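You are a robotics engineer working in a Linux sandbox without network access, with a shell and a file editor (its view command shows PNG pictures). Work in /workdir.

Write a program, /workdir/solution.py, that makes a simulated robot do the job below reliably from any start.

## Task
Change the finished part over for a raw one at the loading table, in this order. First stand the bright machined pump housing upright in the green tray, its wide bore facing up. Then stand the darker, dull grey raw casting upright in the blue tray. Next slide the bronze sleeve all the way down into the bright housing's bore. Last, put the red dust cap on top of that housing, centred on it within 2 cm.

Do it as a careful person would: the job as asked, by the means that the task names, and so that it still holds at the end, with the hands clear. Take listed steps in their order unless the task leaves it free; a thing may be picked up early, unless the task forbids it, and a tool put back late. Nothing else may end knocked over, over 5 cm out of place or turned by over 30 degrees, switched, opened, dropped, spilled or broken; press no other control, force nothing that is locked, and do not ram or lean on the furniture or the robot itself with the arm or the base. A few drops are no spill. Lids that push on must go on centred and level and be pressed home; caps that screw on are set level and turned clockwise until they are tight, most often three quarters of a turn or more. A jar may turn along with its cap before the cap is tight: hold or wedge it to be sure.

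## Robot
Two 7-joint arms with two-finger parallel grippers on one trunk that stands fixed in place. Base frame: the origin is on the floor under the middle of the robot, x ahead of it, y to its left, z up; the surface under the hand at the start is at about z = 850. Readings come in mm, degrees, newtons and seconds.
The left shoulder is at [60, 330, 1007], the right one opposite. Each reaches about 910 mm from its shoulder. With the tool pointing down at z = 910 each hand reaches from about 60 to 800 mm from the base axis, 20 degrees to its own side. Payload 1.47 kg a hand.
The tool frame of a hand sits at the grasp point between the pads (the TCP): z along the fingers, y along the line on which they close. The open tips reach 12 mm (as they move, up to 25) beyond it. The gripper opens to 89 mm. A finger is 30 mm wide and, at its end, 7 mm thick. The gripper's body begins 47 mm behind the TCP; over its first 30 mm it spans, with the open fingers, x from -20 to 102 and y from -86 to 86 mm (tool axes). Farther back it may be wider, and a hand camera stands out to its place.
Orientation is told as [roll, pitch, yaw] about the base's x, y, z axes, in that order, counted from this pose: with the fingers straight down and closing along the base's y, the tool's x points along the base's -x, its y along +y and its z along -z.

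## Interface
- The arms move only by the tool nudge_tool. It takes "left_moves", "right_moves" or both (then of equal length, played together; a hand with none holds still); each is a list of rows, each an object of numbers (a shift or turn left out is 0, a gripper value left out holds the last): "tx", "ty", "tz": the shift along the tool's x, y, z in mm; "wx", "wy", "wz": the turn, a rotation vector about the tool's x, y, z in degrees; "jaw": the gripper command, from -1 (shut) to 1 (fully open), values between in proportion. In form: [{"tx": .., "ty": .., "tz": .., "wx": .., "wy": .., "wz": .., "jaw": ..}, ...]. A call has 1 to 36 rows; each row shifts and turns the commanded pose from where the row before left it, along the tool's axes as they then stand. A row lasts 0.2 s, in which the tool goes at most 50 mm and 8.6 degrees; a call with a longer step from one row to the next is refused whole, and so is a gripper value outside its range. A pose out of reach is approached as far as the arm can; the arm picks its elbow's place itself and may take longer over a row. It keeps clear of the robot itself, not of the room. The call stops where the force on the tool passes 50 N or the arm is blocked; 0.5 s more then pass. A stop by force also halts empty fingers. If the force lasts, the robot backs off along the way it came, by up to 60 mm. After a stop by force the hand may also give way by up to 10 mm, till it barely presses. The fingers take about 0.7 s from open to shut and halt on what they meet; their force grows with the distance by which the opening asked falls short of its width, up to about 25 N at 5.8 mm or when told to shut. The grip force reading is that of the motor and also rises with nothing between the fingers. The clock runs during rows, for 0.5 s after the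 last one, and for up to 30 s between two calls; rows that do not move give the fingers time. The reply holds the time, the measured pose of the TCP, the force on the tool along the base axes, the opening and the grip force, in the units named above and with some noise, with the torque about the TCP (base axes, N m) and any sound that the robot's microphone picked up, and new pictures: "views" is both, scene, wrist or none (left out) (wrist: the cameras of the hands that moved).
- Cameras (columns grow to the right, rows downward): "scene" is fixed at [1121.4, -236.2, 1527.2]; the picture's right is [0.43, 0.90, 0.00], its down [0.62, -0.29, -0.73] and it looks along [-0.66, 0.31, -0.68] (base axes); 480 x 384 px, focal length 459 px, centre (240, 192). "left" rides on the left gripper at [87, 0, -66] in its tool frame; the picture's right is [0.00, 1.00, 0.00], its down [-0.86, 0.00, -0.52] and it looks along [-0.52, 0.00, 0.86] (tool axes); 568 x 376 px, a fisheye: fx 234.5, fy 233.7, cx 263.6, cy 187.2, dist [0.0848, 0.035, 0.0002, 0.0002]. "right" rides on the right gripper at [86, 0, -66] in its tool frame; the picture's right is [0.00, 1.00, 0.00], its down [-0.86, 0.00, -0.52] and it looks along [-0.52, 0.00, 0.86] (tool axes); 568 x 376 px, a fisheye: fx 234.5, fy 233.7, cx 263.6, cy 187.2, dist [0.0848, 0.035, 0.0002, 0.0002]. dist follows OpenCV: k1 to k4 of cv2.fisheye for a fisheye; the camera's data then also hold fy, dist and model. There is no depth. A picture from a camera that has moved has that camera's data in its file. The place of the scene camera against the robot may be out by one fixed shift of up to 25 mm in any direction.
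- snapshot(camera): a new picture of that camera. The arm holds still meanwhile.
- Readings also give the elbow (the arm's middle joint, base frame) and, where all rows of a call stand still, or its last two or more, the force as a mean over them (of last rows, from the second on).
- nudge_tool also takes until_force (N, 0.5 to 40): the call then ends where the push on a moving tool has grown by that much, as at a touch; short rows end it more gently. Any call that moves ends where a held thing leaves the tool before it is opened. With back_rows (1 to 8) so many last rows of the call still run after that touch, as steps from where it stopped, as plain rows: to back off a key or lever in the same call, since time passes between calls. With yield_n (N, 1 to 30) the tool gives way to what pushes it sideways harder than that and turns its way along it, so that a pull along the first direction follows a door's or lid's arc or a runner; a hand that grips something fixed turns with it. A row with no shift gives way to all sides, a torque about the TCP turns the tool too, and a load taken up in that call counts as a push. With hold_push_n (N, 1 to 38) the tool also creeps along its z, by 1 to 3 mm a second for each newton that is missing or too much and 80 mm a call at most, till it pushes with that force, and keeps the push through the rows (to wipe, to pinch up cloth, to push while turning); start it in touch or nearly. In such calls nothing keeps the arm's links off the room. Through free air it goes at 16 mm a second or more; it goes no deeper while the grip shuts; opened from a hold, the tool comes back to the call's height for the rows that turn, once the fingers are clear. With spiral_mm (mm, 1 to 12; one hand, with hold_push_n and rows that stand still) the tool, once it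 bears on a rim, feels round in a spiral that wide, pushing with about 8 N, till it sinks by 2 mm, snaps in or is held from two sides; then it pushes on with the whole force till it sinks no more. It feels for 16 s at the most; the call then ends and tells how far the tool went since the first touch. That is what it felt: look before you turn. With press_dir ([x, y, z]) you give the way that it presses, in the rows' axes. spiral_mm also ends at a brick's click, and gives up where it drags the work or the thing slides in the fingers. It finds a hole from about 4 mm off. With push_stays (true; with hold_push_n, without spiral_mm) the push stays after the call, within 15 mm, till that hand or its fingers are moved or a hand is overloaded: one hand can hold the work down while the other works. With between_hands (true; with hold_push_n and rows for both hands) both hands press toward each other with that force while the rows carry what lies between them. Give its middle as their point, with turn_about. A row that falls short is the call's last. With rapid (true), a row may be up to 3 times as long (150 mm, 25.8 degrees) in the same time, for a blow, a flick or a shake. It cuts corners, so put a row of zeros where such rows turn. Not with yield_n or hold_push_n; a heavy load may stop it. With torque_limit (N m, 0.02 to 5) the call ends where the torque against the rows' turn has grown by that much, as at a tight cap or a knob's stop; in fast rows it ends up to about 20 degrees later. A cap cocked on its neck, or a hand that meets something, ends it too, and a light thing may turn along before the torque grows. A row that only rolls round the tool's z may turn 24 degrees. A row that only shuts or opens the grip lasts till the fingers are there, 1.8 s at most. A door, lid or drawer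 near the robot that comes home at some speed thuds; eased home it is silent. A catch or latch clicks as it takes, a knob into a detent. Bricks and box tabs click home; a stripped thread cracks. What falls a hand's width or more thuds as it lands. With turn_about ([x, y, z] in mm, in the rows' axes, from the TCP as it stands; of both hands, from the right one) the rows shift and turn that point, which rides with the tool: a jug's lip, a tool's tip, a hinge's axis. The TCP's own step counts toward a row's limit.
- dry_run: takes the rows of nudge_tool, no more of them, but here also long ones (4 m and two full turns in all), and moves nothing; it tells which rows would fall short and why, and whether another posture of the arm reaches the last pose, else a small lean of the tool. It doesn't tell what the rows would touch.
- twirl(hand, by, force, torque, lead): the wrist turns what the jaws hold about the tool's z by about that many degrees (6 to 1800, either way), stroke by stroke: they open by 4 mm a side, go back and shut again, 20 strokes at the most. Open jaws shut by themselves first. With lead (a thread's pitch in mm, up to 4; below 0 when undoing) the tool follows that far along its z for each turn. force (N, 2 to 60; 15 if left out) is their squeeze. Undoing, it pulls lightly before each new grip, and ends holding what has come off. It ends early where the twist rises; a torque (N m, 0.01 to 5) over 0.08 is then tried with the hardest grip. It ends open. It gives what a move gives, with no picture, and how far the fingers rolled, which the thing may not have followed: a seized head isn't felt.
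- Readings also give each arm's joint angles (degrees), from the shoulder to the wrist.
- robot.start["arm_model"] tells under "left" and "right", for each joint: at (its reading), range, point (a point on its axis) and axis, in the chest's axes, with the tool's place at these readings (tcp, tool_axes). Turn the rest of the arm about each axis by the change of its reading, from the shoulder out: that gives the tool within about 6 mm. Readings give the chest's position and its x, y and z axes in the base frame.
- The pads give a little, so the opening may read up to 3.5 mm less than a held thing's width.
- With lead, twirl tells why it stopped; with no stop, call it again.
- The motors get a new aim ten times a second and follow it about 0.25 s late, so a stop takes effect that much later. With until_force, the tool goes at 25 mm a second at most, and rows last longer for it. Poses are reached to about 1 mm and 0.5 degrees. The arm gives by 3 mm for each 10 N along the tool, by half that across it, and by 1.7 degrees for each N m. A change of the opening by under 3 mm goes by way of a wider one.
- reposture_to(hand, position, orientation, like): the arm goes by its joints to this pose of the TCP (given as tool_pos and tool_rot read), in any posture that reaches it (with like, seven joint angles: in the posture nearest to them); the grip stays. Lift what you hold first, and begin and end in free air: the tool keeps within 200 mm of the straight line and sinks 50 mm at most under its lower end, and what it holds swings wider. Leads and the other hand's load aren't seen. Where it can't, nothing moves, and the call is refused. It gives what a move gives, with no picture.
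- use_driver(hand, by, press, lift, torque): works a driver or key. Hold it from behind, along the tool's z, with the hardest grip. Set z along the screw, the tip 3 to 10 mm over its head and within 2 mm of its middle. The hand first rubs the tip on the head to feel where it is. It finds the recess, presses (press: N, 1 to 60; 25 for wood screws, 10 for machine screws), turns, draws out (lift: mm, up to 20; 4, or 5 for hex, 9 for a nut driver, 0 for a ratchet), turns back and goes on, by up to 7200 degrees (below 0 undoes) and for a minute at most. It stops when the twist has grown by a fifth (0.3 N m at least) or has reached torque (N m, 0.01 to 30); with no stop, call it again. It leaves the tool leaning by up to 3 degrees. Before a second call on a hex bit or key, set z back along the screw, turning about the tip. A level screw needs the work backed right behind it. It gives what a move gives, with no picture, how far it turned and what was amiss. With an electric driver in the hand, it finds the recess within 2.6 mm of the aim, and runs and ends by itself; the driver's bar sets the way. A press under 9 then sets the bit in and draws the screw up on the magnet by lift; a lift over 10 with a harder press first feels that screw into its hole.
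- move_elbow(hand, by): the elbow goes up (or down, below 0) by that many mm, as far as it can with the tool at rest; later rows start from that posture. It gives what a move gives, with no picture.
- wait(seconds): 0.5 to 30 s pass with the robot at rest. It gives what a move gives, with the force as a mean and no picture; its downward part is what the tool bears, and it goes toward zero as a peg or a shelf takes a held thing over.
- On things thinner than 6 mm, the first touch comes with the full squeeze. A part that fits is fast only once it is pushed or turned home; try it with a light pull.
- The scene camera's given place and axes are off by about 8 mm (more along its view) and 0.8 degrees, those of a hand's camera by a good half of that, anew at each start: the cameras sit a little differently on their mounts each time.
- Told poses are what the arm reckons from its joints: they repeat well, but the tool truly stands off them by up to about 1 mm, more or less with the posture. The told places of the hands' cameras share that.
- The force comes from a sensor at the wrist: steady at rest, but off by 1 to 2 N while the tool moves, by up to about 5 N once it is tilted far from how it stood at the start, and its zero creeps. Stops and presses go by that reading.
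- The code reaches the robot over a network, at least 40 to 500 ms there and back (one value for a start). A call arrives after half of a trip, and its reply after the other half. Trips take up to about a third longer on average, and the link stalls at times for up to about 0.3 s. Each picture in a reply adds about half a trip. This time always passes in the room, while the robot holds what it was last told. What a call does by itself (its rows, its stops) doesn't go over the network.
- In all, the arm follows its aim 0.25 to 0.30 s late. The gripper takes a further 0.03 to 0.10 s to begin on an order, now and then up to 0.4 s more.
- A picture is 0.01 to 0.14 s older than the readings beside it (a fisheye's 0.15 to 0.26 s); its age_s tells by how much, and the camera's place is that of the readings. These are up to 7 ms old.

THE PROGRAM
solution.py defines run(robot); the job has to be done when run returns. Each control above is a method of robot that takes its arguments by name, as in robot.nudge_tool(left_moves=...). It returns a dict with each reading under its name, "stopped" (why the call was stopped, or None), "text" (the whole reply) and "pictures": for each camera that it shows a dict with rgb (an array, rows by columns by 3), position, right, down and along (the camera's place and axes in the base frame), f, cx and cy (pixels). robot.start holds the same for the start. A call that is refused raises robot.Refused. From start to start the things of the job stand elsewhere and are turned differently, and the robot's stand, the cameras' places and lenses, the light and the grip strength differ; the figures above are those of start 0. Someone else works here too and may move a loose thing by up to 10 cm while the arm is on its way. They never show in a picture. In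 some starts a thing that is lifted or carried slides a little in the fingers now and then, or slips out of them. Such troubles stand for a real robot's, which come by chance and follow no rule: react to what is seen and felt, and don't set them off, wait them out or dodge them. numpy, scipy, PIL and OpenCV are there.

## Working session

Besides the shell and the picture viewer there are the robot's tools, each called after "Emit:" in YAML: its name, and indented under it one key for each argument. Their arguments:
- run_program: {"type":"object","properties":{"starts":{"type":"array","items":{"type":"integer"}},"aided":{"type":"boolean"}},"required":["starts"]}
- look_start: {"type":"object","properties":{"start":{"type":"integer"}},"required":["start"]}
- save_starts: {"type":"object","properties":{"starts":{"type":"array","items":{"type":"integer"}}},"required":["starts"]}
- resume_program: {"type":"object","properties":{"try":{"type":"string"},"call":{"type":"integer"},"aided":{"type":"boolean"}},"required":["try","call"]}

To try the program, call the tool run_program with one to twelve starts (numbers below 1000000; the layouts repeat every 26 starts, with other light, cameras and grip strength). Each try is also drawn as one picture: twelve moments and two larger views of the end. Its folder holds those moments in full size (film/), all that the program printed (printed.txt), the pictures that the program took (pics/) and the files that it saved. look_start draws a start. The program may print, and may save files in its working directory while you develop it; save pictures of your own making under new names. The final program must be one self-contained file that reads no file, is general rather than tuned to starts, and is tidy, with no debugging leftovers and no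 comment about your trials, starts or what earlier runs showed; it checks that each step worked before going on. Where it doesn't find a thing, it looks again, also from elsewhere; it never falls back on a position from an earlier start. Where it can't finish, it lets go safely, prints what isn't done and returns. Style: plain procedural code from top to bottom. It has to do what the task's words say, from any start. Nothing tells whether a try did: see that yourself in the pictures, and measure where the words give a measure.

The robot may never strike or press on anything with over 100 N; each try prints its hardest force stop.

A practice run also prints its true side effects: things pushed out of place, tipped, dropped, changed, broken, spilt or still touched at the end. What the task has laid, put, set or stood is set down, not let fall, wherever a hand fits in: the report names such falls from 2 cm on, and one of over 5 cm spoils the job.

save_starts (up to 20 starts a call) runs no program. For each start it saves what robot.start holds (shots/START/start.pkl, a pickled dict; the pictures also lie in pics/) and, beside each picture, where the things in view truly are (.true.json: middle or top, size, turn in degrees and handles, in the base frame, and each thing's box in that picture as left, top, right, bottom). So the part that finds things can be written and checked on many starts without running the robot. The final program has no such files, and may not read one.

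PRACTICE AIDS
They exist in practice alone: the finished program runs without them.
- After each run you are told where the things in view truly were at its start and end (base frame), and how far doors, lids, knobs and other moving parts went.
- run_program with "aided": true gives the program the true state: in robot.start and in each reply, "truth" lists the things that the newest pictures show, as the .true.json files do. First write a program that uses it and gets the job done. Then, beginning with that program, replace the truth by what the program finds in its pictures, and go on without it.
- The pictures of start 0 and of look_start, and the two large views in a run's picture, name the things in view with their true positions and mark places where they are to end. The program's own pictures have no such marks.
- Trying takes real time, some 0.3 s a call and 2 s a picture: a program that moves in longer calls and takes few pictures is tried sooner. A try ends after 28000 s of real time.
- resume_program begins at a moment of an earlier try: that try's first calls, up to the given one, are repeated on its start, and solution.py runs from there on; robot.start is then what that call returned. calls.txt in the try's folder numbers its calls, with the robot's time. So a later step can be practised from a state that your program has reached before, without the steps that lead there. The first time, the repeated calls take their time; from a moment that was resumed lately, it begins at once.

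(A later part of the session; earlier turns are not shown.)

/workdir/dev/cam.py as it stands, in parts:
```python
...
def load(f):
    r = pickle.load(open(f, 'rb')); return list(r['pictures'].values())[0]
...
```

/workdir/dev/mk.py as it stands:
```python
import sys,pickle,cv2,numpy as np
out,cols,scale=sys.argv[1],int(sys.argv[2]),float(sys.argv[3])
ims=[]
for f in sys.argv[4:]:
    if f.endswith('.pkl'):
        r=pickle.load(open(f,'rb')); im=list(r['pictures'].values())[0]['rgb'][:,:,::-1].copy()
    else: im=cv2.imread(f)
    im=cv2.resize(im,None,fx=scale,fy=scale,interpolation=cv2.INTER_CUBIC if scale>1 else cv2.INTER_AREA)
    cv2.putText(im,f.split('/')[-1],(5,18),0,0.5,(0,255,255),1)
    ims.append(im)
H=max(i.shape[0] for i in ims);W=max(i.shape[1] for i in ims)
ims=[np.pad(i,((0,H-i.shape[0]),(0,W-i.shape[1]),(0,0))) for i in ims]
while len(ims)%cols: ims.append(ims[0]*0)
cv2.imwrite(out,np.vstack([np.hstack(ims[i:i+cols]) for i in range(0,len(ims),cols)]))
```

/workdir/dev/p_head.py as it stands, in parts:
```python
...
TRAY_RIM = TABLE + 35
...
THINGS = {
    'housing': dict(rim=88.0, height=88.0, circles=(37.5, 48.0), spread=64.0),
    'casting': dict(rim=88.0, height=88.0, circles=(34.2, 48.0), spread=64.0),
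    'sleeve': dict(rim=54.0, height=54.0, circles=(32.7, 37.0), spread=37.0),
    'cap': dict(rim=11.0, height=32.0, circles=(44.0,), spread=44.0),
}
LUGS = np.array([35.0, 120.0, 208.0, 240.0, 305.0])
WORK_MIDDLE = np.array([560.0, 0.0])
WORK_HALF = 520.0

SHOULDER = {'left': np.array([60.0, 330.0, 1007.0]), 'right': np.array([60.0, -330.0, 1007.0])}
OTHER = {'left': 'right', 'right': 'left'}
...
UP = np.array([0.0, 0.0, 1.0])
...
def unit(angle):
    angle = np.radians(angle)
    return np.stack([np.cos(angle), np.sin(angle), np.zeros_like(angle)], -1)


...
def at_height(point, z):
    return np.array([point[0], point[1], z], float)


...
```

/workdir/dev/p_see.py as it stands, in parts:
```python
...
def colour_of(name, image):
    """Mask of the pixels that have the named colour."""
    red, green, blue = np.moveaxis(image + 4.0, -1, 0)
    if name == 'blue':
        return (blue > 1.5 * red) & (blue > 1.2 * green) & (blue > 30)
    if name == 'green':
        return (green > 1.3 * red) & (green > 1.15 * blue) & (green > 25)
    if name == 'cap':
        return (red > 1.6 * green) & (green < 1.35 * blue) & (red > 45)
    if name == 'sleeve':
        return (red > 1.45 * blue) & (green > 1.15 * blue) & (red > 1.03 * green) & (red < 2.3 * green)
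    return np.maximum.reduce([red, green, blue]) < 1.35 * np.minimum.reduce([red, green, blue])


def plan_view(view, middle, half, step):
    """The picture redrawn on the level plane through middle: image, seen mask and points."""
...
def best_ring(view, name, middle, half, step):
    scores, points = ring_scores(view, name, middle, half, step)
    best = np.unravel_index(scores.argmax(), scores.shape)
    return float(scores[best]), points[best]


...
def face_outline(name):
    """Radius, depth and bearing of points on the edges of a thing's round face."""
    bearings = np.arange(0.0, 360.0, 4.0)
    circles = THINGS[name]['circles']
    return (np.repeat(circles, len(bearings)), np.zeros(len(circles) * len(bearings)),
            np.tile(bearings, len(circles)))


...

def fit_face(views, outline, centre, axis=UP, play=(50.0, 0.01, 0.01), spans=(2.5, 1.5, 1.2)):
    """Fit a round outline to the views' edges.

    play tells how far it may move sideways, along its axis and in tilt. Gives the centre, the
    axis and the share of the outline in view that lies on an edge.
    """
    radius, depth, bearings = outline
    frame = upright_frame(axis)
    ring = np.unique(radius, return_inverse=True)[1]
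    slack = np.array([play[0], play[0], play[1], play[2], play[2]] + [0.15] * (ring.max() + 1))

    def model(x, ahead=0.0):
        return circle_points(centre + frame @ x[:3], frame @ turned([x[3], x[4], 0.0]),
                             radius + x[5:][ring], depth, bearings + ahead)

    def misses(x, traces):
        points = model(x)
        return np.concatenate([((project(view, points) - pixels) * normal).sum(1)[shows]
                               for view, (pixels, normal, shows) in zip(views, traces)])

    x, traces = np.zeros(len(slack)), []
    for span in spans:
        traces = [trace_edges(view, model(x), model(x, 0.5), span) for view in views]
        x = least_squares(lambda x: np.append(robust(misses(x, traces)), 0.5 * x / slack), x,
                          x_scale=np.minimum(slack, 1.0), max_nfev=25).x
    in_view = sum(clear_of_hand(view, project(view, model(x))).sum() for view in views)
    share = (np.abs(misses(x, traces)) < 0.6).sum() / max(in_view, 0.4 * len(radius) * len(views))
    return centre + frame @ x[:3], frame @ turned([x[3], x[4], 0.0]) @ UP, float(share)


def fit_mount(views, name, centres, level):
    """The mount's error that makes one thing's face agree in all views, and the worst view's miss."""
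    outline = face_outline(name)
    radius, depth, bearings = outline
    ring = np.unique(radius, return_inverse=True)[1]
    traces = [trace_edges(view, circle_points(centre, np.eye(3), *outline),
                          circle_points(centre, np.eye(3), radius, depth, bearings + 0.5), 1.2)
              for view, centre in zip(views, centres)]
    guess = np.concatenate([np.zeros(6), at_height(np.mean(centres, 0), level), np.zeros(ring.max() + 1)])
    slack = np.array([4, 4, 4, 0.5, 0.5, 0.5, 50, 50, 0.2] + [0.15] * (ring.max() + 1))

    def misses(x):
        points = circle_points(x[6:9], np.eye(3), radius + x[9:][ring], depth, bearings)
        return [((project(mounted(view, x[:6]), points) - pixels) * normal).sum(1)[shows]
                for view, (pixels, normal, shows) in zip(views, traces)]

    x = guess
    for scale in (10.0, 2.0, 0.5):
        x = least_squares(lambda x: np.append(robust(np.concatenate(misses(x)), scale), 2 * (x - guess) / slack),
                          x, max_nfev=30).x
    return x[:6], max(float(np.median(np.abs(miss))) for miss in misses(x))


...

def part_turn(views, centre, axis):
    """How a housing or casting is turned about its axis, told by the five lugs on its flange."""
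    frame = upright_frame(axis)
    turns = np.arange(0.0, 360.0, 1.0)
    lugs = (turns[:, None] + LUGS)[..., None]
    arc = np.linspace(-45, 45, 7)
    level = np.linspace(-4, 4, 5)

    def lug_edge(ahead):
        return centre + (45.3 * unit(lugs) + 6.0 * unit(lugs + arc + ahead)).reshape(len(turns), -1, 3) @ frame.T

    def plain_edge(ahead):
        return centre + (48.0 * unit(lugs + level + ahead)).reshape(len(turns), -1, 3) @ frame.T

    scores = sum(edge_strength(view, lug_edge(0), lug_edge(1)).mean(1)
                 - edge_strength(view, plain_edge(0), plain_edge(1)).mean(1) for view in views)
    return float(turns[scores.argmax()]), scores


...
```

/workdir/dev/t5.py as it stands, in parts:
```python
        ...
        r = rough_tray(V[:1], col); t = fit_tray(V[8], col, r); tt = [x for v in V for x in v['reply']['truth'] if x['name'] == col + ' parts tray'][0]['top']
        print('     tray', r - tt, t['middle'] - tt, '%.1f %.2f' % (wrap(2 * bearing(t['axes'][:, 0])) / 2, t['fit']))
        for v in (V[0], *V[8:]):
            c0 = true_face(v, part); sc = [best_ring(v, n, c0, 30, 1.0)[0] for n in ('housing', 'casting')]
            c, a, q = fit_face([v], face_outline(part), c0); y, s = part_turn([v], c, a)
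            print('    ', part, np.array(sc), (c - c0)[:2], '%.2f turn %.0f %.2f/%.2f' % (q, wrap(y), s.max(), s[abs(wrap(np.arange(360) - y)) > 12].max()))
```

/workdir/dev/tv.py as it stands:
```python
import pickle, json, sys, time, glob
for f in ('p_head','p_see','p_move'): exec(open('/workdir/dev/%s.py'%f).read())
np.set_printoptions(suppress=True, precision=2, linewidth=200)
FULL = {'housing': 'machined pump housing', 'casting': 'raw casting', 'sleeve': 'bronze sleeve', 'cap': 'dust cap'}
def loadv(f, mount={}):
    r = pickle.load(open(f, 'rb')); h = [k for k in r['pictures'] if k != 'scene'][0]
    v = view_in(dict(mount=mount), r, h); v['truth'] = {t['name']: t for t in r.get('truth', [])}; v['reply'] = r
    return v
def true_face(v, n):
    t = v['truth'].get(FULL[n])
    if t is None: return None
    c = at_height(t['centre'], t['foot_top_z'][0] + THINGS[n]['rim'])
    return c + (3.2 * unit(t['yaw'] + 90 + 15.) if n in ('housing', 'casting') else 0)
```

View /workdir/dev/a.png

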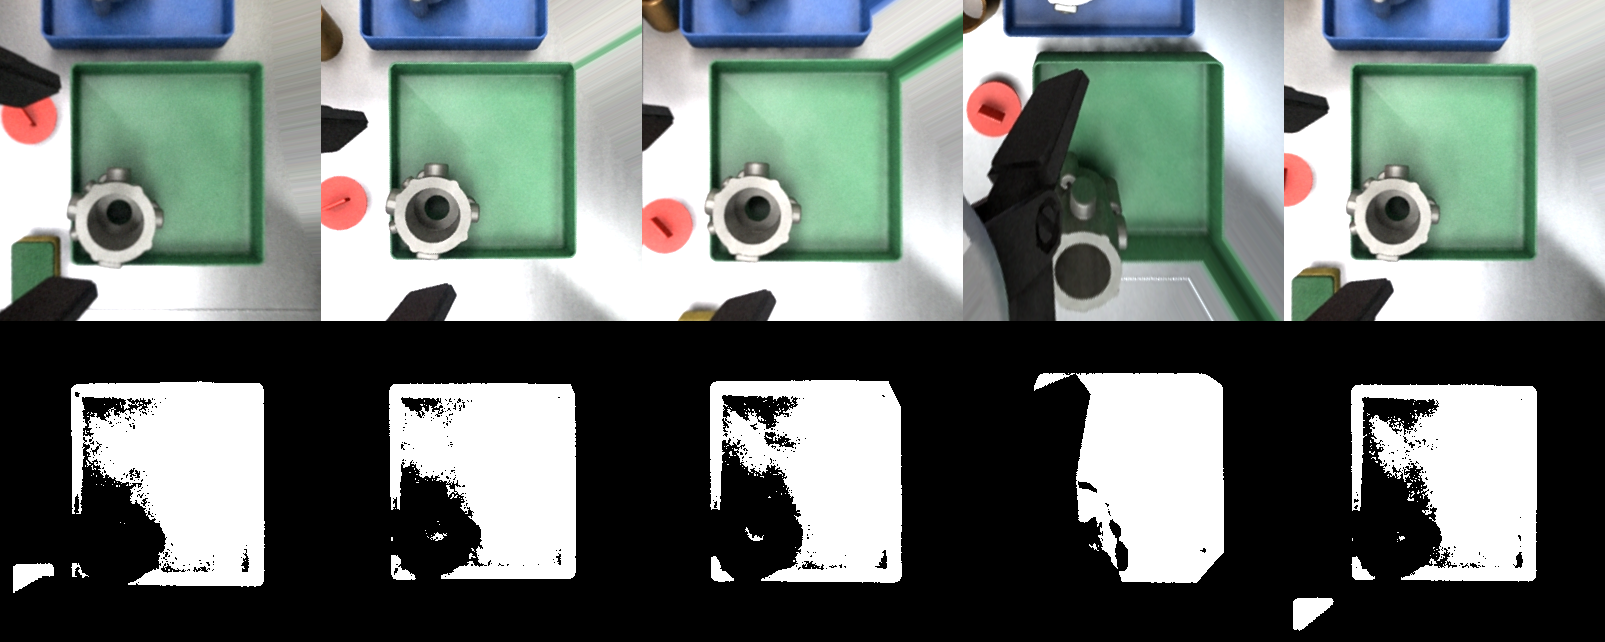

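```bash
cd /workdir/dev; grep -v TRUE ../runs/006_start5/trace.txt | tail -12 | cut -c1-260; echo; grep -v TRUE ../runs/006_start39/trace.txt | sed -n 16,24p | cut -c1-260; python mk.py a.png 3 0.9 ../runs/006_start5/v04{2,4,6}.pkl ../runs/006_start39/v0{19,21,23}.pkl
```

```text
35 t88 move<go_over<travel l [ 483.2  219.5 1062.8] [32.4  0.2  0. ] F[-0.3, 0.4, 0.5] M[-0.06, -0.03, -0.01] op88.7/0 el1304 J[ 47 -10 -29 110  -5  78  51] 
36 t89 look l [ 483.1  219.5 1062.8] [32.3  0.2  0. ] F[-0.1, 0.4, 0.3] M[-0.05, 0.0, -0.01] op88.7/0 el1304 J[ 47 -10 -29 110  -5  78  51] 
37 t92 move<go_over<travel l [352.5 289.2 924.7] [-7.7  9.7 -0.1] F[-0.2, 0.3, 0.7] M[-0.05, 0.0, 0.0] op88.7/0 el1234 J[ 42 -49 -33 160 -31  57  25] 
38 t93 look l [352.7 289.1 925.1] [-7.7  9.8 -0.1] F[-0.2, 0.3, 0.6] M[-0.04, -0.01, -0.01] op88.7/0 el1233 J[ 42 -49 -33 160 -31  57  25] 
39 t97 move<go_over<travel l [380.2 267.7 929.3] [82.1 -0.3  0. ] F[0.0, 0.2, 0.4] M[-0.03, 0.01, 0.0] op88.7/0 el1291 J[ 27 -27 -15 148  -8  58 100] 
40 t98 look l [380.1 267.7 929.5] [82.1 -0.3 -0.1] F[0.2, 0.0, 0.2] M[-0.01, 0.03, -0.01] op88.7/0 el1291 J[ 27 -27 -15 148  -8  58 100] 
41 t103 move<go_over<travel l [ 512.9   13.1 1087.6] [-35.1  24.8   0.3] F[0.1, 0.5, 0.6] M[-0.04, 0.04, -0.02] op88.7/0 el1303 J[ 48  -4 -12 111  -2  49   1] 
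42 t104 look l [ 512.9   13.5 1087.4] [-35.   24.8   0.2] F[0.3, -0.1, 0.4] M[0.03, 0.06, -0.01] op88.7/0 el1303 J[ 48  -4 -13 111  -2  49   1] 
43 t107 move<go_over<travel l [ 510.6  361.7 1005.5] [ 4.  25.2  0. ] F[0.3, -0.1, 0.5] M[0.0, 0.07, 0.02] op88.7/0 el1293 J[ 26 -24 -28 140 -20  37  14] 
44 t108 look l [ 510.7  361.2 1005.5] [ 3.9 25.2 -0. ] F[0.0, -0.3, 0.5] M[0.04, 0.03, 0.03] op88.7/0 el1293 J[ 26 -24 -28 140 -20  37  15] 
45 t111 move<go_over<travel l [ 541.1  343.  1015.7] [54.2 10.   0.2] F[-0.2, 0.0, 0.3] M[-0.02, 0.0, 0.0] op88.7/0 el1303 J[ 21  -4 -18 114 -11  64  61] 
46 t112 look l [ 541.   343.1 1015.7] [54.1 10.1  0.2] F[0.1, 0.0, 0.4] M[-0.02, 0.02, 0.0] op88.7/0 el1303 J[ 21  -4 -18 115 -11  64  61] 

16 t42 move<go_over<travel r [ 420.5 -209.6  972.6] [111.    0.2   0.1] F[0.2, 0.1, 0.0] M[-0.01, 0.03, 0.0] op88.8/0 el1301 J[ 36 -18 -16 134  -5  64 -88] 
17 t43 look r [ 420.5 -209.6  972.2] [111.    0.2   0.1] F[-0.1, -0.1, 0.4] M[0.02, -0.01, 0.0] op88.8/0 el1301 J[ 36 -18 -16 134  -5  64 -88] 
18 t47 move<go_over<travel r [ 599.5  -29.9 1088.7] [29.3 25.  -0.3] F[0.2, -0.2, 0.3] M[0.02, 0.04, 0.01] op88.8/0 el1290 J[ 38   8 -10  96   2  51  -1] 
19 t48 look r [ 599.3  -30.2 1088.6] [29.3 25.  -0.3] F[-0.1, -0.4, 0.4] M[0.04, 0.01, 0.02] op88.8/0 el1290 J[ 38   8 -10  96   2  51  -1] 
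20 t50 move<go_over<travel r [ 548.4 -286.2 1005.7] [ 5.2 25.2  0.3] F[0.0, -0.7, 0.7] M[0.09, 0.04, 0.04] op88.8/0 el1303 J[ 28 -15 -22 134  -9  35   7] 
21 t51 look r [ 548.6 -285.9 1005.8] [ 5.2 25.2  0.3] F[0.3, -0.6, 0.4] M[0.08, 0.07, 0.04] op88.8/0 el1303 J[ 28 -15 -22 134  -9  35   7] 
22 t54 move<go_over<travel r [ 578.7 -304.5 1015.8] [55.   9.7 -0.1] F[-0.4, -0.1, 0.0] M[0.0, -0.06, -0.01] op88.8/0 el1296 J[ 33   4 -34 106  12  65 -61] 
23 t55 look r [ 578.6 -304.4 1015.6] [55.   9.7 -0.1] F[-0.3, -0.1, -0.1] M[0.02, -0.05, -0.02] op88.8/0 el1296 J[ 33   4 -34 106  12  65 -61] 
24 t59 move<go_over<park<travel r [ 293.1 -563.1 1120.3] [-45.   -0.    0.2] F[0.1, 0.6, 0.0] M[-0.08, 0.0, 0.0] op88.8/0 el1274 J[  2 -35 -31 117 -17  93  19] 
```

View /workdir/dev/a.png

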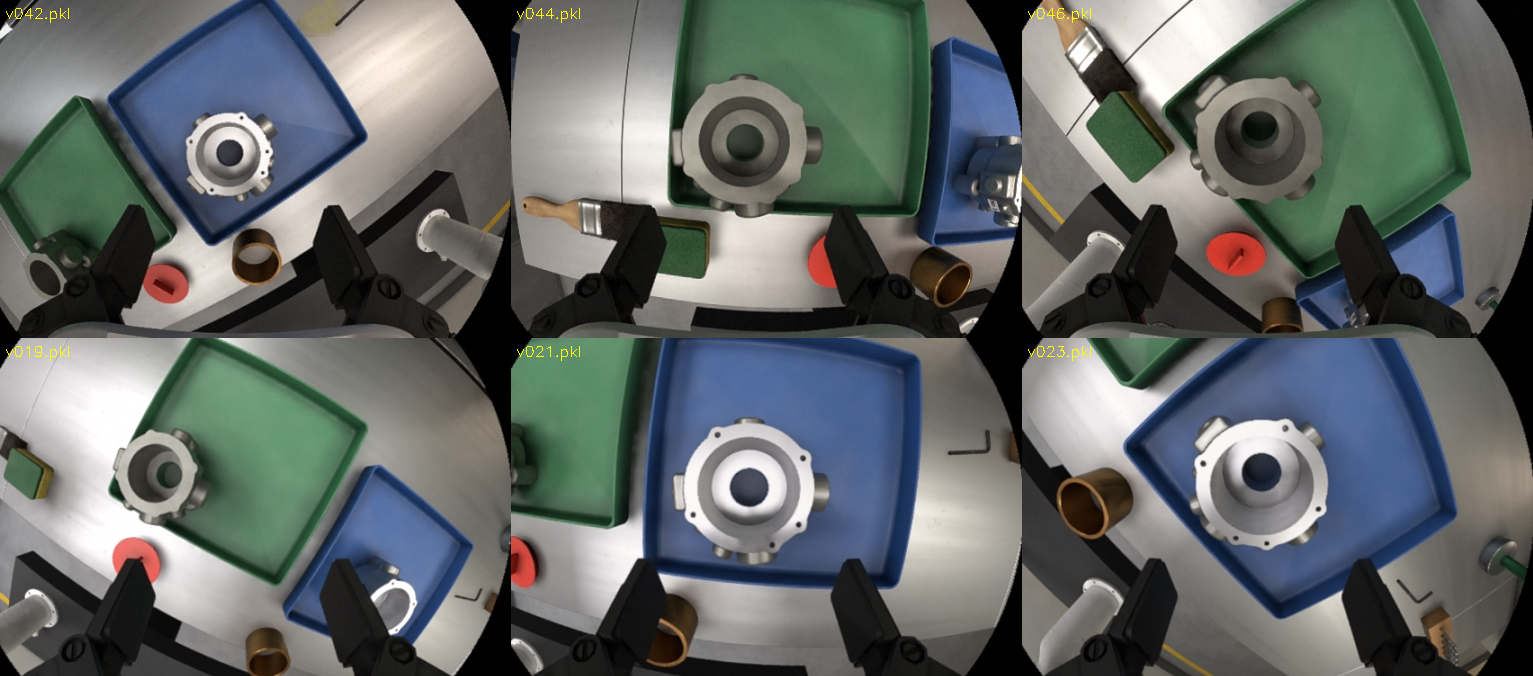

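```bash
cd /workdir/dev; cat > t6.py <<'E'
from tv import *
ims=[]
MO = {}
for d in sorted(glob.glob('../runs/006_*')):
    F = sorted(glob.glob(d + '/v*.pkl'))
    if not F: continue
    for k, thing in enumerate(('sleeve','cap')):
        V = [loadv(f) for f in F[11 * k+1:11 * k + 6]]; C=[]
        for v in V:
            c0 = true_face(v, thing)
            s, c = max((best_ring(v, thing, c0 + dz * UP, 30, 1.0) for dz in range(-24, 25, 6)), key=lambda b: b[0])
            c, a, q = fit_face([v], face_outline(thing), c, play=(50, 8, 1.0)); C.append(c)
        m, w = fit_mount(V, thing, C, c0[2])
        MO.setdefault(d,{})[V[0]['hand']] = m
pickle.dump(MO, open('mounts.pkl','wb'))
for d in list(MO)[:4]:
    F = sorted(glob.glob(d + '/v*.pkl'))
    col=[]
    for f in F[20:22]:
        v = loadv(f, MO[d]); c0 = true_face(v,'casting')
        image, seen, points = plan_view(v, c0, 75, 0.375)
        a = np.clip(image*1.3,0,255).astype(np.uint8)[:,:,::-1].copy()
        for r in (34.2,48):
            for b in range(0,360,10):
                p = 200 + r*unit(float(b))[:2]/0.375; cv2.circle(a,(int(round(p[0])),int(round(p[1]))),1,(0,0,255),-1)
        for b in LUGS:
            p = 200 + 51.3*unit(b)[:2]/0.375; cv2.circle(a,(int(round(p[0])),int(round(p[1]))),2,(0,255,255),-1)
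        col.append(a)
    ims.append(np.vstack(col))
cv2.imwrite('a.png', np.hstack(ims))
E
python t6.py
```

```text
(no output)
```

View /workdir/dev/a.png

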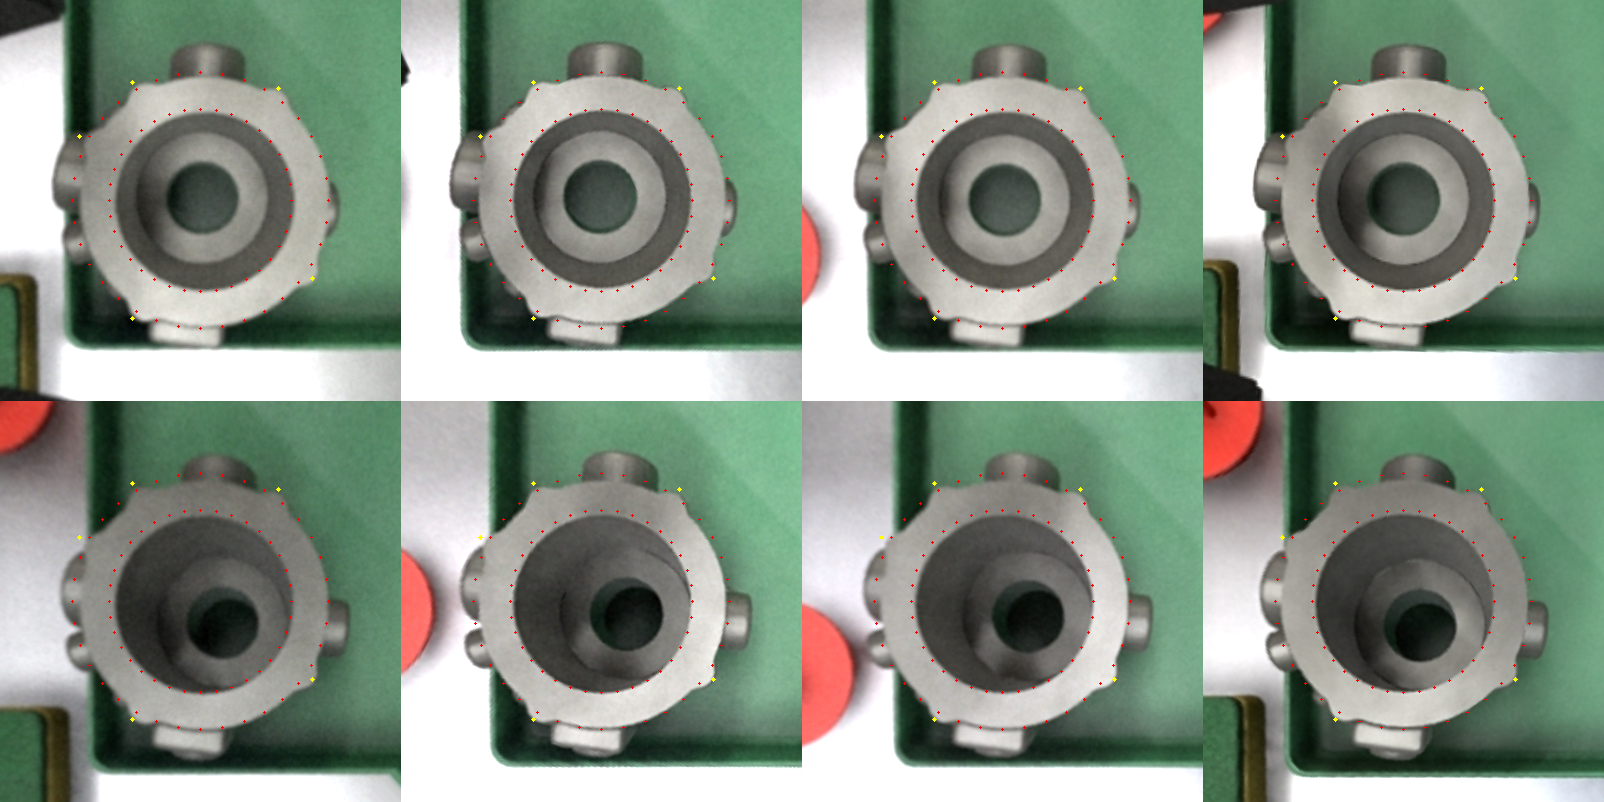

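```bash
cd /workdir/dev; cat > t7.py <<'E'
from tv import *
MO = pickle.load(open('mounts.pkl','rb'))
for part,k in (('casting',1),('housing',0)):
  for d in MO:
    F = sorted(glob.glob(d + '/v*.pkl'))
    V = [loadv(f, MO[d]) for f in F[11*k:11*k+11]]
    c0 = true_face(V[9],part)
    V = [V[0],V[8],V[9],V[10]]
    best=[]
    for r0 in np.arange(32.5,38,0.5) if part=='casting' else (37.5,):
      for r1 in (46,46.5,47,47.5,48):
        THINGS[part]['circles']=(r0,r1)
        if part=='casting' and r0>34.6: continue
        c,a,q = fit_face(V, face_outline(part), c0, play=(50,8,0.01))
        best.append((round(q,3),r0,r1,c-c0))
    best.sort(key=lambda b:-b[0])
    print(part,d[-7:],best[0],best[1], V[2]['truth'][FULL[part]] if d.endswith('t8') else '')
E
python t7.py
```

```text
casting start24 (0.661, np.float64(34.0), 47, array([ 1.73,  0.56, -2.03])) (0.661, np.float64(34.5), 46.5, array([ 1.73,  0.57, -2.04])) 
casting start39 (0.675, np.float64(33.0), 46.5, array([ 0.13,  0.46, -1.97])) (0.671, np.float64(34.5), 46.5, array([ 0.12,  0.43, -2.52])) 
casting start47 (0.69, np.float64(34.0), 48, array([ 0.91,  0.29, -2.74])) (0.689, np.float64(32.5), 46.5, array([ 1.04,  0.24, -1.32])) 
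casting _start5 (0.758, np.float64(34.0), 47, array([ 0.49,  0.2 , -2.86])) (0.757, np.float64(33.5), 47, array([ 0.47,  0.19, -2.83])) 
casting _start8 (0.822, np.float64(33.0), 46.5, array([ 0.34,  0.55, -1.86])) (0.815, np.float64(33.5), 46.5, array([ 0.32,  0.56, -1.98])) {'name': 'raw casting', 'centre': [557.0, 196.0, 898.0], 'size': [127.0, 127.0, 88.0], 'yaw': -90.0, 'tilt': 0, 'foot_top_z': [854.0, 942.0]}
housing start24 (0.801, 37.5, 46.5, array([ 0.05, -0.12,  0.67])) (0.8, 37.5, 46, array([ 0.05, -0.1 ,  0.88])) 
housing start39 (0.76, 37.5, 47, array([-0.55,  0.03,  0.85])) (0.75, 37.5, 47.5, array([-0.53,  0.01,  0.48])) 
housing start47 (0.806, 37.5, 47.5, array([-0.04,  0.17,  0.51])) (0.8, 37.5, 47, array([-0.03,  0.18,  0.65])) 
housing _start5 (0.807, 37.5, 48, array([ 0.33, -0.08,  0.38])) (0.803, 37.5, 47, array([ 0.34, -0.06,  0.63])) 
housing _start8 (0.758, 37.5, 47, array([-0.63,  1.11,  0.14])) (0.753, 37.5, 47.5, array([-0.65,  1.09, -0.13])) {'name': 'machined pump housing', 'centre': [544.0, -169.0, 898.0], 'size': [127.0, 127.0, 88.0], 'yaw': -90.0, 'tilt': 0, 'foot_top_z': [854.0, 942.0]}
```

```bash
cd /workdir/dev; cat > t7.py <<'E'
from tv import *
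MO = pickle.load(open('mounts.pkl','rb'))
src=open('p_see.py').read()
a=src.index('def fit_face'); b=src.index('def fit_mount')
exec(src[a:b].replace("float(share)","float(share), x[5:]").replace('[0.15]','[2.0]'))
for part,k,circ in (('casting',1,(33.3,46.7)),('housing',0,(37.5,47.5))):
  THINGS[part]['circles']=circ
  for d in MO:
    F = sorted(glob.glob(d + '/v*.pkl'))
    V = [loadv(f, MO[d]) for f in F[11*k:11*k+11]]
    c0 = true_face(V[9],part)
    V = [V[0],V[8],V[9],V[10]]
    c,a,q,dr = fit_face(V, face_outline(part), c0-(2*UP if k else 0), play=(50,8,0.01))
    c2,a,q2,dr2 = fit_face(V[2:], face_outline(part), c0)
    print(part,d[-7:],c-c0,q,dr+circ, (c2-c0), dr2+circ, q2)
E
python t7.py
```

```text
casting start24 [ 1.71  0.58 -2.26] 0.6418816388467374 [33.91 47.53] [ 1.62  0.63 -0.  ] [33.49 46.88] 0.5583333333333333
casting start39 [ 0.13  0.43 -2.42] 0.65 [33.8  47.05] [ 0.24 -0.33 -0.  ] [33.28 46.29] 0.5333333333333333
casting start47 [ 0.96  0.27 -2.35] 0.6791666666666667 [33.76 47.27] [ 0.9   0.34 -0.  ] [33.29 46.51] 0.5694444444444444
casting _start5 [ 0.5  0.2 -2.9] 0.7584459459459459 [33.9  47.24] [ 0.57  0.51 -0.  ] [33.34 46.4 ] 0.8222222222222222
casting _start8 [ 0.28  0.57 -2.19] 0.8125 [33.67 47.05] [ 0.65  0.73 -0.  ] [33.24 46.29] 0.7611111111111111
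housing start24 [ 0.04 -0.12  0.58] 0.7986111111111112 [36.99 47.4 ] [ 0.01 -0.26 -0.  ] [37.15 47.58] 0.875
housing start39 [-0.54  0.04  0.95] 0.7537437603993344 [36.89 47.3 ] [-0.49  0.01 -0.  ] [37.18 47.64] 0.8083333333333333
housing start47 [-0.03  0.18  0.77] 0.8013888888888889 [36.91 47.32] [0.03 0.1  0.  ] [37.12 47.53] 0.8333333333333334
housing _start5 [ 0.34 -0.05  0.7 ] 0.7972222222222223 [36.95 47.35] [ 0.35 -0.18  0.  ] [37.15 47.53] 0.8555555555555555
housing _start8 [-0.64  1.11  0.04] 0.7583333333333333 [37.02 47.55] [-0.57  1.06 -0.  ] [37.06 47.56] 0.8388888888888889
```

```bash
cd /workdir/dev; cat summ.py; ls ../shots/16 ../shots/16/pics; python - <<'E'
import json,glob,numpy as np,pickle
L={}
for s in range(26):
    T={}
    for f in glob.glob('../shots/%d/**/*.true.json'%s,recursive=True):
        j=json.load(open(f))
        for t in (j if isinstance(j,list) else j.get('things',[])):
            T[t['name']]=t
    L[s]=T
    g=lambda n:(T[n].get('centre') or T[n].get('top'))[:2] if n in T else None
    print(s,[ (n.split()[-1] if 'tray' not in n else n[:5],[int(x) for x in g(n)]) for n in ('machined pump housing','raw casting','bronze sleeve','dust cap','sponge') if n in T])
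print({n:(t.get('centre'),t.get('top'),t.get('size')) for n,t in L[0].items()})
pickle.dump(L,open('layouts.pkl','wb'))
E
```

```text
import json,pickle,glob
for s in range(26):
    st=pickle.load(open(f'shots/{s}/start.pkl','rb'))
    th={}
    for c in ['scene','right','left']:
        for t in json.load(open(f'shots/{s}/pics/000_{c}.true.json'))['things']:
            th[(t['name'],tuple(t.get('centre',t.get('top'))))]=t
    print('==',s,'L',st['left_tool_pos'],st['left_tool_rot'],'R',st['right_tool_pos'],st['right_tool_rot'],'chest',st['chest position'], 'cam',st['pictures']['scene']['position'],st['pictures']['scene']['f'], st['pictures']['left']['f'])
    for k,t in sorted(th.items()):
        print('    ',k[0],k[1],t.get('size'),t.get('yaw'),t.get('tilt'),t.get('foot_top_z'))
../shots/16:
pics
start.pkl

../shots/16/pics:
000_left.json
000_left.png
000_left.true.json
000_right.json
000_right.png
000_right.true.json
000_scene.json
000_scene.png
000_scene.true.json
0 [('housing', [544, -71]), ('casting', [557, 294]), ('sleeve', [381, -125]), ('cap', [376, 195]), ('sponge', [430, 400])]
1 [('housing', [542, -186]), ('casting', [556, 179]), ('sleeve', [345, -179]), ('cap', [386, 206]), ('sponge', [380, 400])]
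2 [('housing', [494, -236]), ('casting', [507, 129]), ('sleeve', [324, -320]), ('cap', [340, -38])]
3 [('housing', [562, -186]), ('casting', [576, 179]), ('sleeve', [424, -141]), ('cap', [437, 143]), ('sponge', [480, 400])]
4 [('housing', [650, -186]), ('casting', [663, 179]), ('sleeve', [375, -72]), ('cap', [457, 206]), ('sponge', [430, 400])]
5 [('housing', [544, 0]), ('casting', [557, 365]), ('sleeve', [391, 62]), ('cap', [383, 286]), ('sponge', [430, 450])]
6 [('housing', [578, -186]), ('casting', [592, 179]), ('sleeve', [374, -149]), ('cap', [456, 52])]
7 [('housing', [494, -128]), ('casting', [507, 237]), ('sleeve', [332, -134]), ('cap', [335, 117]), ('sponge', [380, 350])]
8 [('housing', [544, -169]), ('casting', [557, 196]), ('sleeve', [379, -190]), ('cap', [376, 156]), ('sponge', [430, 350])]
9 [('housing', [544, -158]), ('casting', [557, 207]), ('sleeve', [376, -176]), ('cap', [397, 117]), ('sponge', [430, 400])]
10 [('housing', [494, -65]), ('casting', [507, 300]), ('sleeve', [320, -63]), ('cap', [330, 162]), ('sponge', [380, 400])]
11 [('housing', [544, -2]), ('casting', [557, 363]), ('sleeve', [362, -117]), ('cap', [394, 245]), ('sponge', [430, 450])]
12 [('housing', [544, -128]), ('casting', [557, 237]), ('sleeve', [366, 73]), ('cap', [394, 234]), ('sponge', [430, 400])]
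13 [('housing', [594, -282]), ('casting', [607, 83]), ('sleeve', [414, -192]), ('cap', [451, 80]), ('sponge', [480, 350])]
14 [('housing', [494, -101]), ('casting', [507, 264]), ('sleeve', [327, 2]), ('cap', [362, 221]), ('sponge', [380, 350])]
15 [('housing', [543, -186]), ('casting', [556, 179]), ('sleeve', [336, -356]), ('cap', [419, 265]), ('sponge', [380, 400])]
16 [('housing', [705, -136]), ('casting', [718, 229]), ('sleeve', [472, 45]), ('cap', [522, 274]), ('sponge', [430, 450])]
17 [('housing', [594, 12]), ('casting', [607, 377]), ('sleeve', [430, 74]), ('cap', [430, 271]), ('sponge', [480, 450])]
18 [('housing', [494, -232]), ('casting', [507, 133]), ('sleeve', [318, -325]), ('cap', [337, 140]), ('sponge', [380, 400])]
19 [('housing', [544, -157]), ('casting', [557, 208]), ('sleeve', [377, -192]), ('cap', [409, 105])]
20 [('housing', [697, -186]), ('casting', [710, 179]), ('sleeve', [404, -166]), ('cap', [471, 207]), ('sponge', [430, 400])]
21 [('housing', [460, -236]), ('casting', [473, 129]), ('sleeve', [321, -191]), ('cap', [326, 162]), ('sponge', [380, 350])]
22 [('housing', [594, -38]), ('casting', [607, 327]), ('sleeve', [433, 37]), ('cap', [430, 258]), ('sponge', [480, 400])]
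23 [('housing', [594, -189]), ('casting', [607, 176]), ('sleeve', [410, -244]), ('cap', [467, 186])]
24 [('housing', [494, -59]), ('casting', [507, 306]), ('sleeve', [316, -133]), ('cap', [327, 220]), ('sponge', [380, 400])]
25 [('housing', [637, -236]), ('casting', [650, 129]), ('sleeve', [419, -162]), ('cap', [462, -43]), ('sponge', [430, 350])]
{'machined pump housing': ([544.0, -71.0, 898.0], None, [127.0, 127.0, 88.0]), 'green parts tray': (None, [630.0, 225.0, 854.0], [284.0, 270.0]), 'raw casting': ([557.0, 294.0, 898.0], None, [127.0, 127.0, 88.0]), 'blue parts tray': (None, [587.0, -110.0, 854.0], [284.0, 270.0]), 'bronze sleeve': ([381.0, -125.0, 877.0], None, [74.0, 74.0, 54.0]), "No 1 housing's bore": (None, [547.0, -70.0, 888.0], [74.0, 74.0]), 'dust cap': ([376.0, 195.0, 866.0], None, [88.0, 88.0, 32.0]), 'sponge': ([430.0, 400.0, 866.0], None, None), 'parts tray': ([630.0, 225.0, 867.0], None, [300.0, 285.0, 35.0]), 'left table drawer': ([482.0, 190.0, 726.0], None, None)}
```

```bash
cd /workdir/dev; python - <<'E'
s=open('p_head.py').read()
s=s.replace("""    'housing': dict(rim=88.0, height=88.0, circles=(37.5, 48.0), spread=64.0),
    'casting': dict(rim=88.0, height=88.0, circles=(34.2, 48.0), spread=64.0),
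    'sleeve': dict(rim=54.0, height=54.0, circles=(32.7, 37.0), spread=37.0),
    'cap': dict(rim=11.0, height=32.0, circles=(44.0,), spread=44.0),
}
""","""    'housing': dict(rim=88.0, height=88.0, circles=(37.1, 47.5), spread=65.0, jaw=50.0, width=14.0),
    'casting': dict(rim=85.7, height=88.0, circles=(33.8, 47.2), spread=65.0, jaw=50.0, width=17.0),
    'sleeve': dict(rim=54.0, height=54.0, circles=(32.7, 37.0), spread=37.0, jaw=89.0, width=74.0),
    'cap': dict(rim=11.0, height=32.0, circles=(44.0,), spread=44.0, jaw=50.0, width=6.0),
}
TWIN = {'housing': 'casting', 'casting': 'housing'}
""")
s=s.replace("""LUGS = np.array([35.0, 120.0, 208.0, 240.0, 305.0])
""","""LUGS = np.array([35.0, 120.0, 208.0, 240.0, 305.0])
# Bearings round a housing or casting at which no boss is in the outer finger's way, with a
# cost for the narrow gaps.
WALLS = ((51.0, 0.0), (321.0, 0.0), (132.0, 15.0), (232.0, 20.0))
""")
open('p_head.py','w').write(s)
s=open('p_see.py').read()
s=s.replace("(green > 1.3 * red) & (green > 1.15 * blue) & (green > 25)","(green > 1.2 * red) & (green > 1.08 * blue) & (green > 25)")
s=s.replace("def part_turn(views, centre, axis):","def part_turn(views, name, centre, axis):")
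s=s.replace("    level = np.linspace(-4, 4, 5)\n","    level = np.linspace(-4, 4, 5)\n    flange = THINGS[name]['circles'][-1]\n")
s=s.replace("(45.3 * unit(lugs) +","((flange - 2.6) * unit(lugs) +").replace("(48.0 * unit(lugs + level","(flange * unit(lugs + level")
open('p_see.py','w').write(s)
s=open('t5.py').read()
s=s.replace("part_turn([v], c, a)","part_turn([v], part, c, a)")
s=s.replace("print('     tray', r - tt,","if t: print('     tray', r - tt,")
open('t5.py','w').write(s)
E
python t5.py | grep -v "mount\|^     \["
```

```text
     tray [ 1.  0. 12.] [0.97 0.48 0.  ] 0.0 0.74
     housing [0.69 0.58] [0.07 0.18] 0.73 turn 1 0.50/-0.03
     housing [0.77 0.53] [0.15 0.18] 0.77 turn -1 0.48/-0.14
     housing [0.84 0.54] [-0.06 -0.29] 0.88 turn 0 0.56/-0.13
     housing [0.8  0.38] [ 0.1  -0.24] 0.87 turn 0 0.57/-0.09
     tray [ 7.09 -5.91 12.  ] [0.36 0.39 0.  ] -0.1 0.48
     casting [0.47 0.52] [2.23 0.46] 0.76 turn -1 0.20/0.04
     casting [0.48 0.8 ] [1.91 0.51] 0.79 turn 0 0.72/0.04
     casting [0.45 0.82] [1.73 0.52] 0.82 turn 0 0.88/0.08
     casting [0.38 0.76] [1.04 0.94] 0.82 turn 0 0.72/0.05
     tray [ 5.13 -7.67 12.  ] [-1.68  0.45  0.  ] -0.1 0.37
     housing [0.86 0.56] [-0.75 -0.79] 0.91 turn 1 0.50/-0.05
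     housing [0.14 0.14] [-1.51 -1.97] 0.61 turn -174 0.26/0.25
     housing [0.8  0.56] [-0.67  0.01] 0.81 turn 0 0.57/-0.15
     housing [0.8  0.37] [-0.33  0.01] 0.82 turn 0 0.60/-0.18
     tray [-2.24  3.92 12.  ] [-10.52  -5.22   0.  ] -89.9 0.42
     casting [0.45 0.81] [0.04 0.52] 0.87 turn 0 0.61/-0.07
     casting [0.45 0.78] [0.37 0.4 ] 0.86 turn 0 0.85/0.01
     casting [0.42 0.77] [ 0.26 -0.32] 0.84 turn 0 0.91/0.07
     casting [0.33 0.73] [-0.25  0.79] 0.86 turn 0 0.82/0.06
     tray [-3.15  6.26 12.  ] [-0.45  0.5   0.  ] 0.3 0.76
     housing [0.85 0.54] [-0.69  0.04] 0.84 turn -1 0.57/0.02
     housing [0.79 0.58] [-0.27  0.39] 0.79 turn -1 0.54/-0.10
     housing [0.83 0.57] [-0.02  0.14] 0.86 turn 0 0.55/-0.13
     housing [0.78 0.41] [0.07 0.04] 0.82 turn -1 0.57/-0.16
     tray [ 2.9  -7.35 12.  ] [-1.17  1.6   0.  ] 0.2 0.37
     casting [0.52 0.81] [0.93 0.35] 0.84 turn 0 0.61/0.01
     casting [0.47 0.77] [1.15 0.26] 0.81 turn 0 0.87/0.07
     casting [0.43 0.81] [0.98 0.17] 0.86 turn 0 0.91/0.09
     casting [0.38 0.73] [0.13 0.76] 0.83 turn 0 0.81/0.15
     tray [ 3.    3.53 12.  ] [0.02 0.49 0.  ] -0.1 0.76
     housing [0.71 0.58] [0.38 0.2 ] 0.74 turn -1 0.38/-0.02
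     housing [0.74 0.49] [0.13 0.26] 0.76 turn 0 0.48/-0.16
     housing [0.85 0.56] [ 0.32 -0.12] 0.86 turn 0 0.57/-0.11
     housing [0.77 0.34] [ 0.41 -0.23] 0.83 turn 0 0.59/-0.10
     casting [0.53 0.77] [ 0.68 -0.48] 0.85 turn 0 0.36/-0.01
     casting [0.27 0.31] [ 0.53 -1.2 ] 0.89 turn -90 0.23/0.16
     casting [0.4  0.79] [0.74 0.36] 0.85 turn 0 0.95/0.08
     casting [0.34 0.74] [0.03 0.23] 0.87 turn 0 0.78/0.06
     tray [-0.56  1.95 12.  ] [-0.05  2.34  0.  ] 0.1 0.66
     housing [0.82 0.64] [-1.28  1.43] 0.79 turn 1 0.68/0.02
     housing [0.76 0.6 ] [-0.96  1.49] 0.74 turn 1 0.54/-0.10
     housing [0.81 0.58] [-0.65  1.  ] 0.84 turn 1 0.51/-0.13
     housing [0.79 0.38] [-0.49  1.14] 0.84 turn 0 0.57/-0.14
     tray [ 4.27 -5.67 12.  ] [-10.04  -4.57   0.  ] -89.9 0.46
     casting [0.5  0.82] [0.02 0.67] 0.84 turn 1 0.58/0.11
     casting [0.45 0.78] [0.23 0.48] 0.87 turn 0 0.83/0.08
     casting [0.42 0.79] [0.66 0.41] 0.86 turn 0 0.94/0.11
     casting [0.37 0.74] [0.08 0.68] 0.87 turn 0 0.77/0.11
```

```bash
cd /workdir/dev; cat > t6.py <<'E'
from tv import *
MO = pickle.load(open('mounts.pkl','rb'))
ims=[]
for d in MO:
    F = sorted(glob.glob(d + '/v*.pkl'))
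    if d.endswith('t5'): continue
    v = loadv(F[19], MO[d])
    tt = [x for x in v['reply']['truth'] if x['name'] == 'green parts tray'][0]['top']
    image, seen, points = plan_view(v, at_height(tt, TRAY_RIM), 200, 1.0)
    m = colour_of('green', image) & seen
    a = np.clip(image*1.2,0,255).astype(np.uint8)[:,:,::-1].copy()
    b = np.repeat(m[...,None],3,2).astype(np.uint8)*255
    cv2.rectangle(b,(200-142,50),(342,350),(0,0,255),1)
    ims.append(np.vstack([a, b]))
cv2.imwrite('a.png', np.hstack(ims))
E
python t6.py
```

```text
(no output)
```

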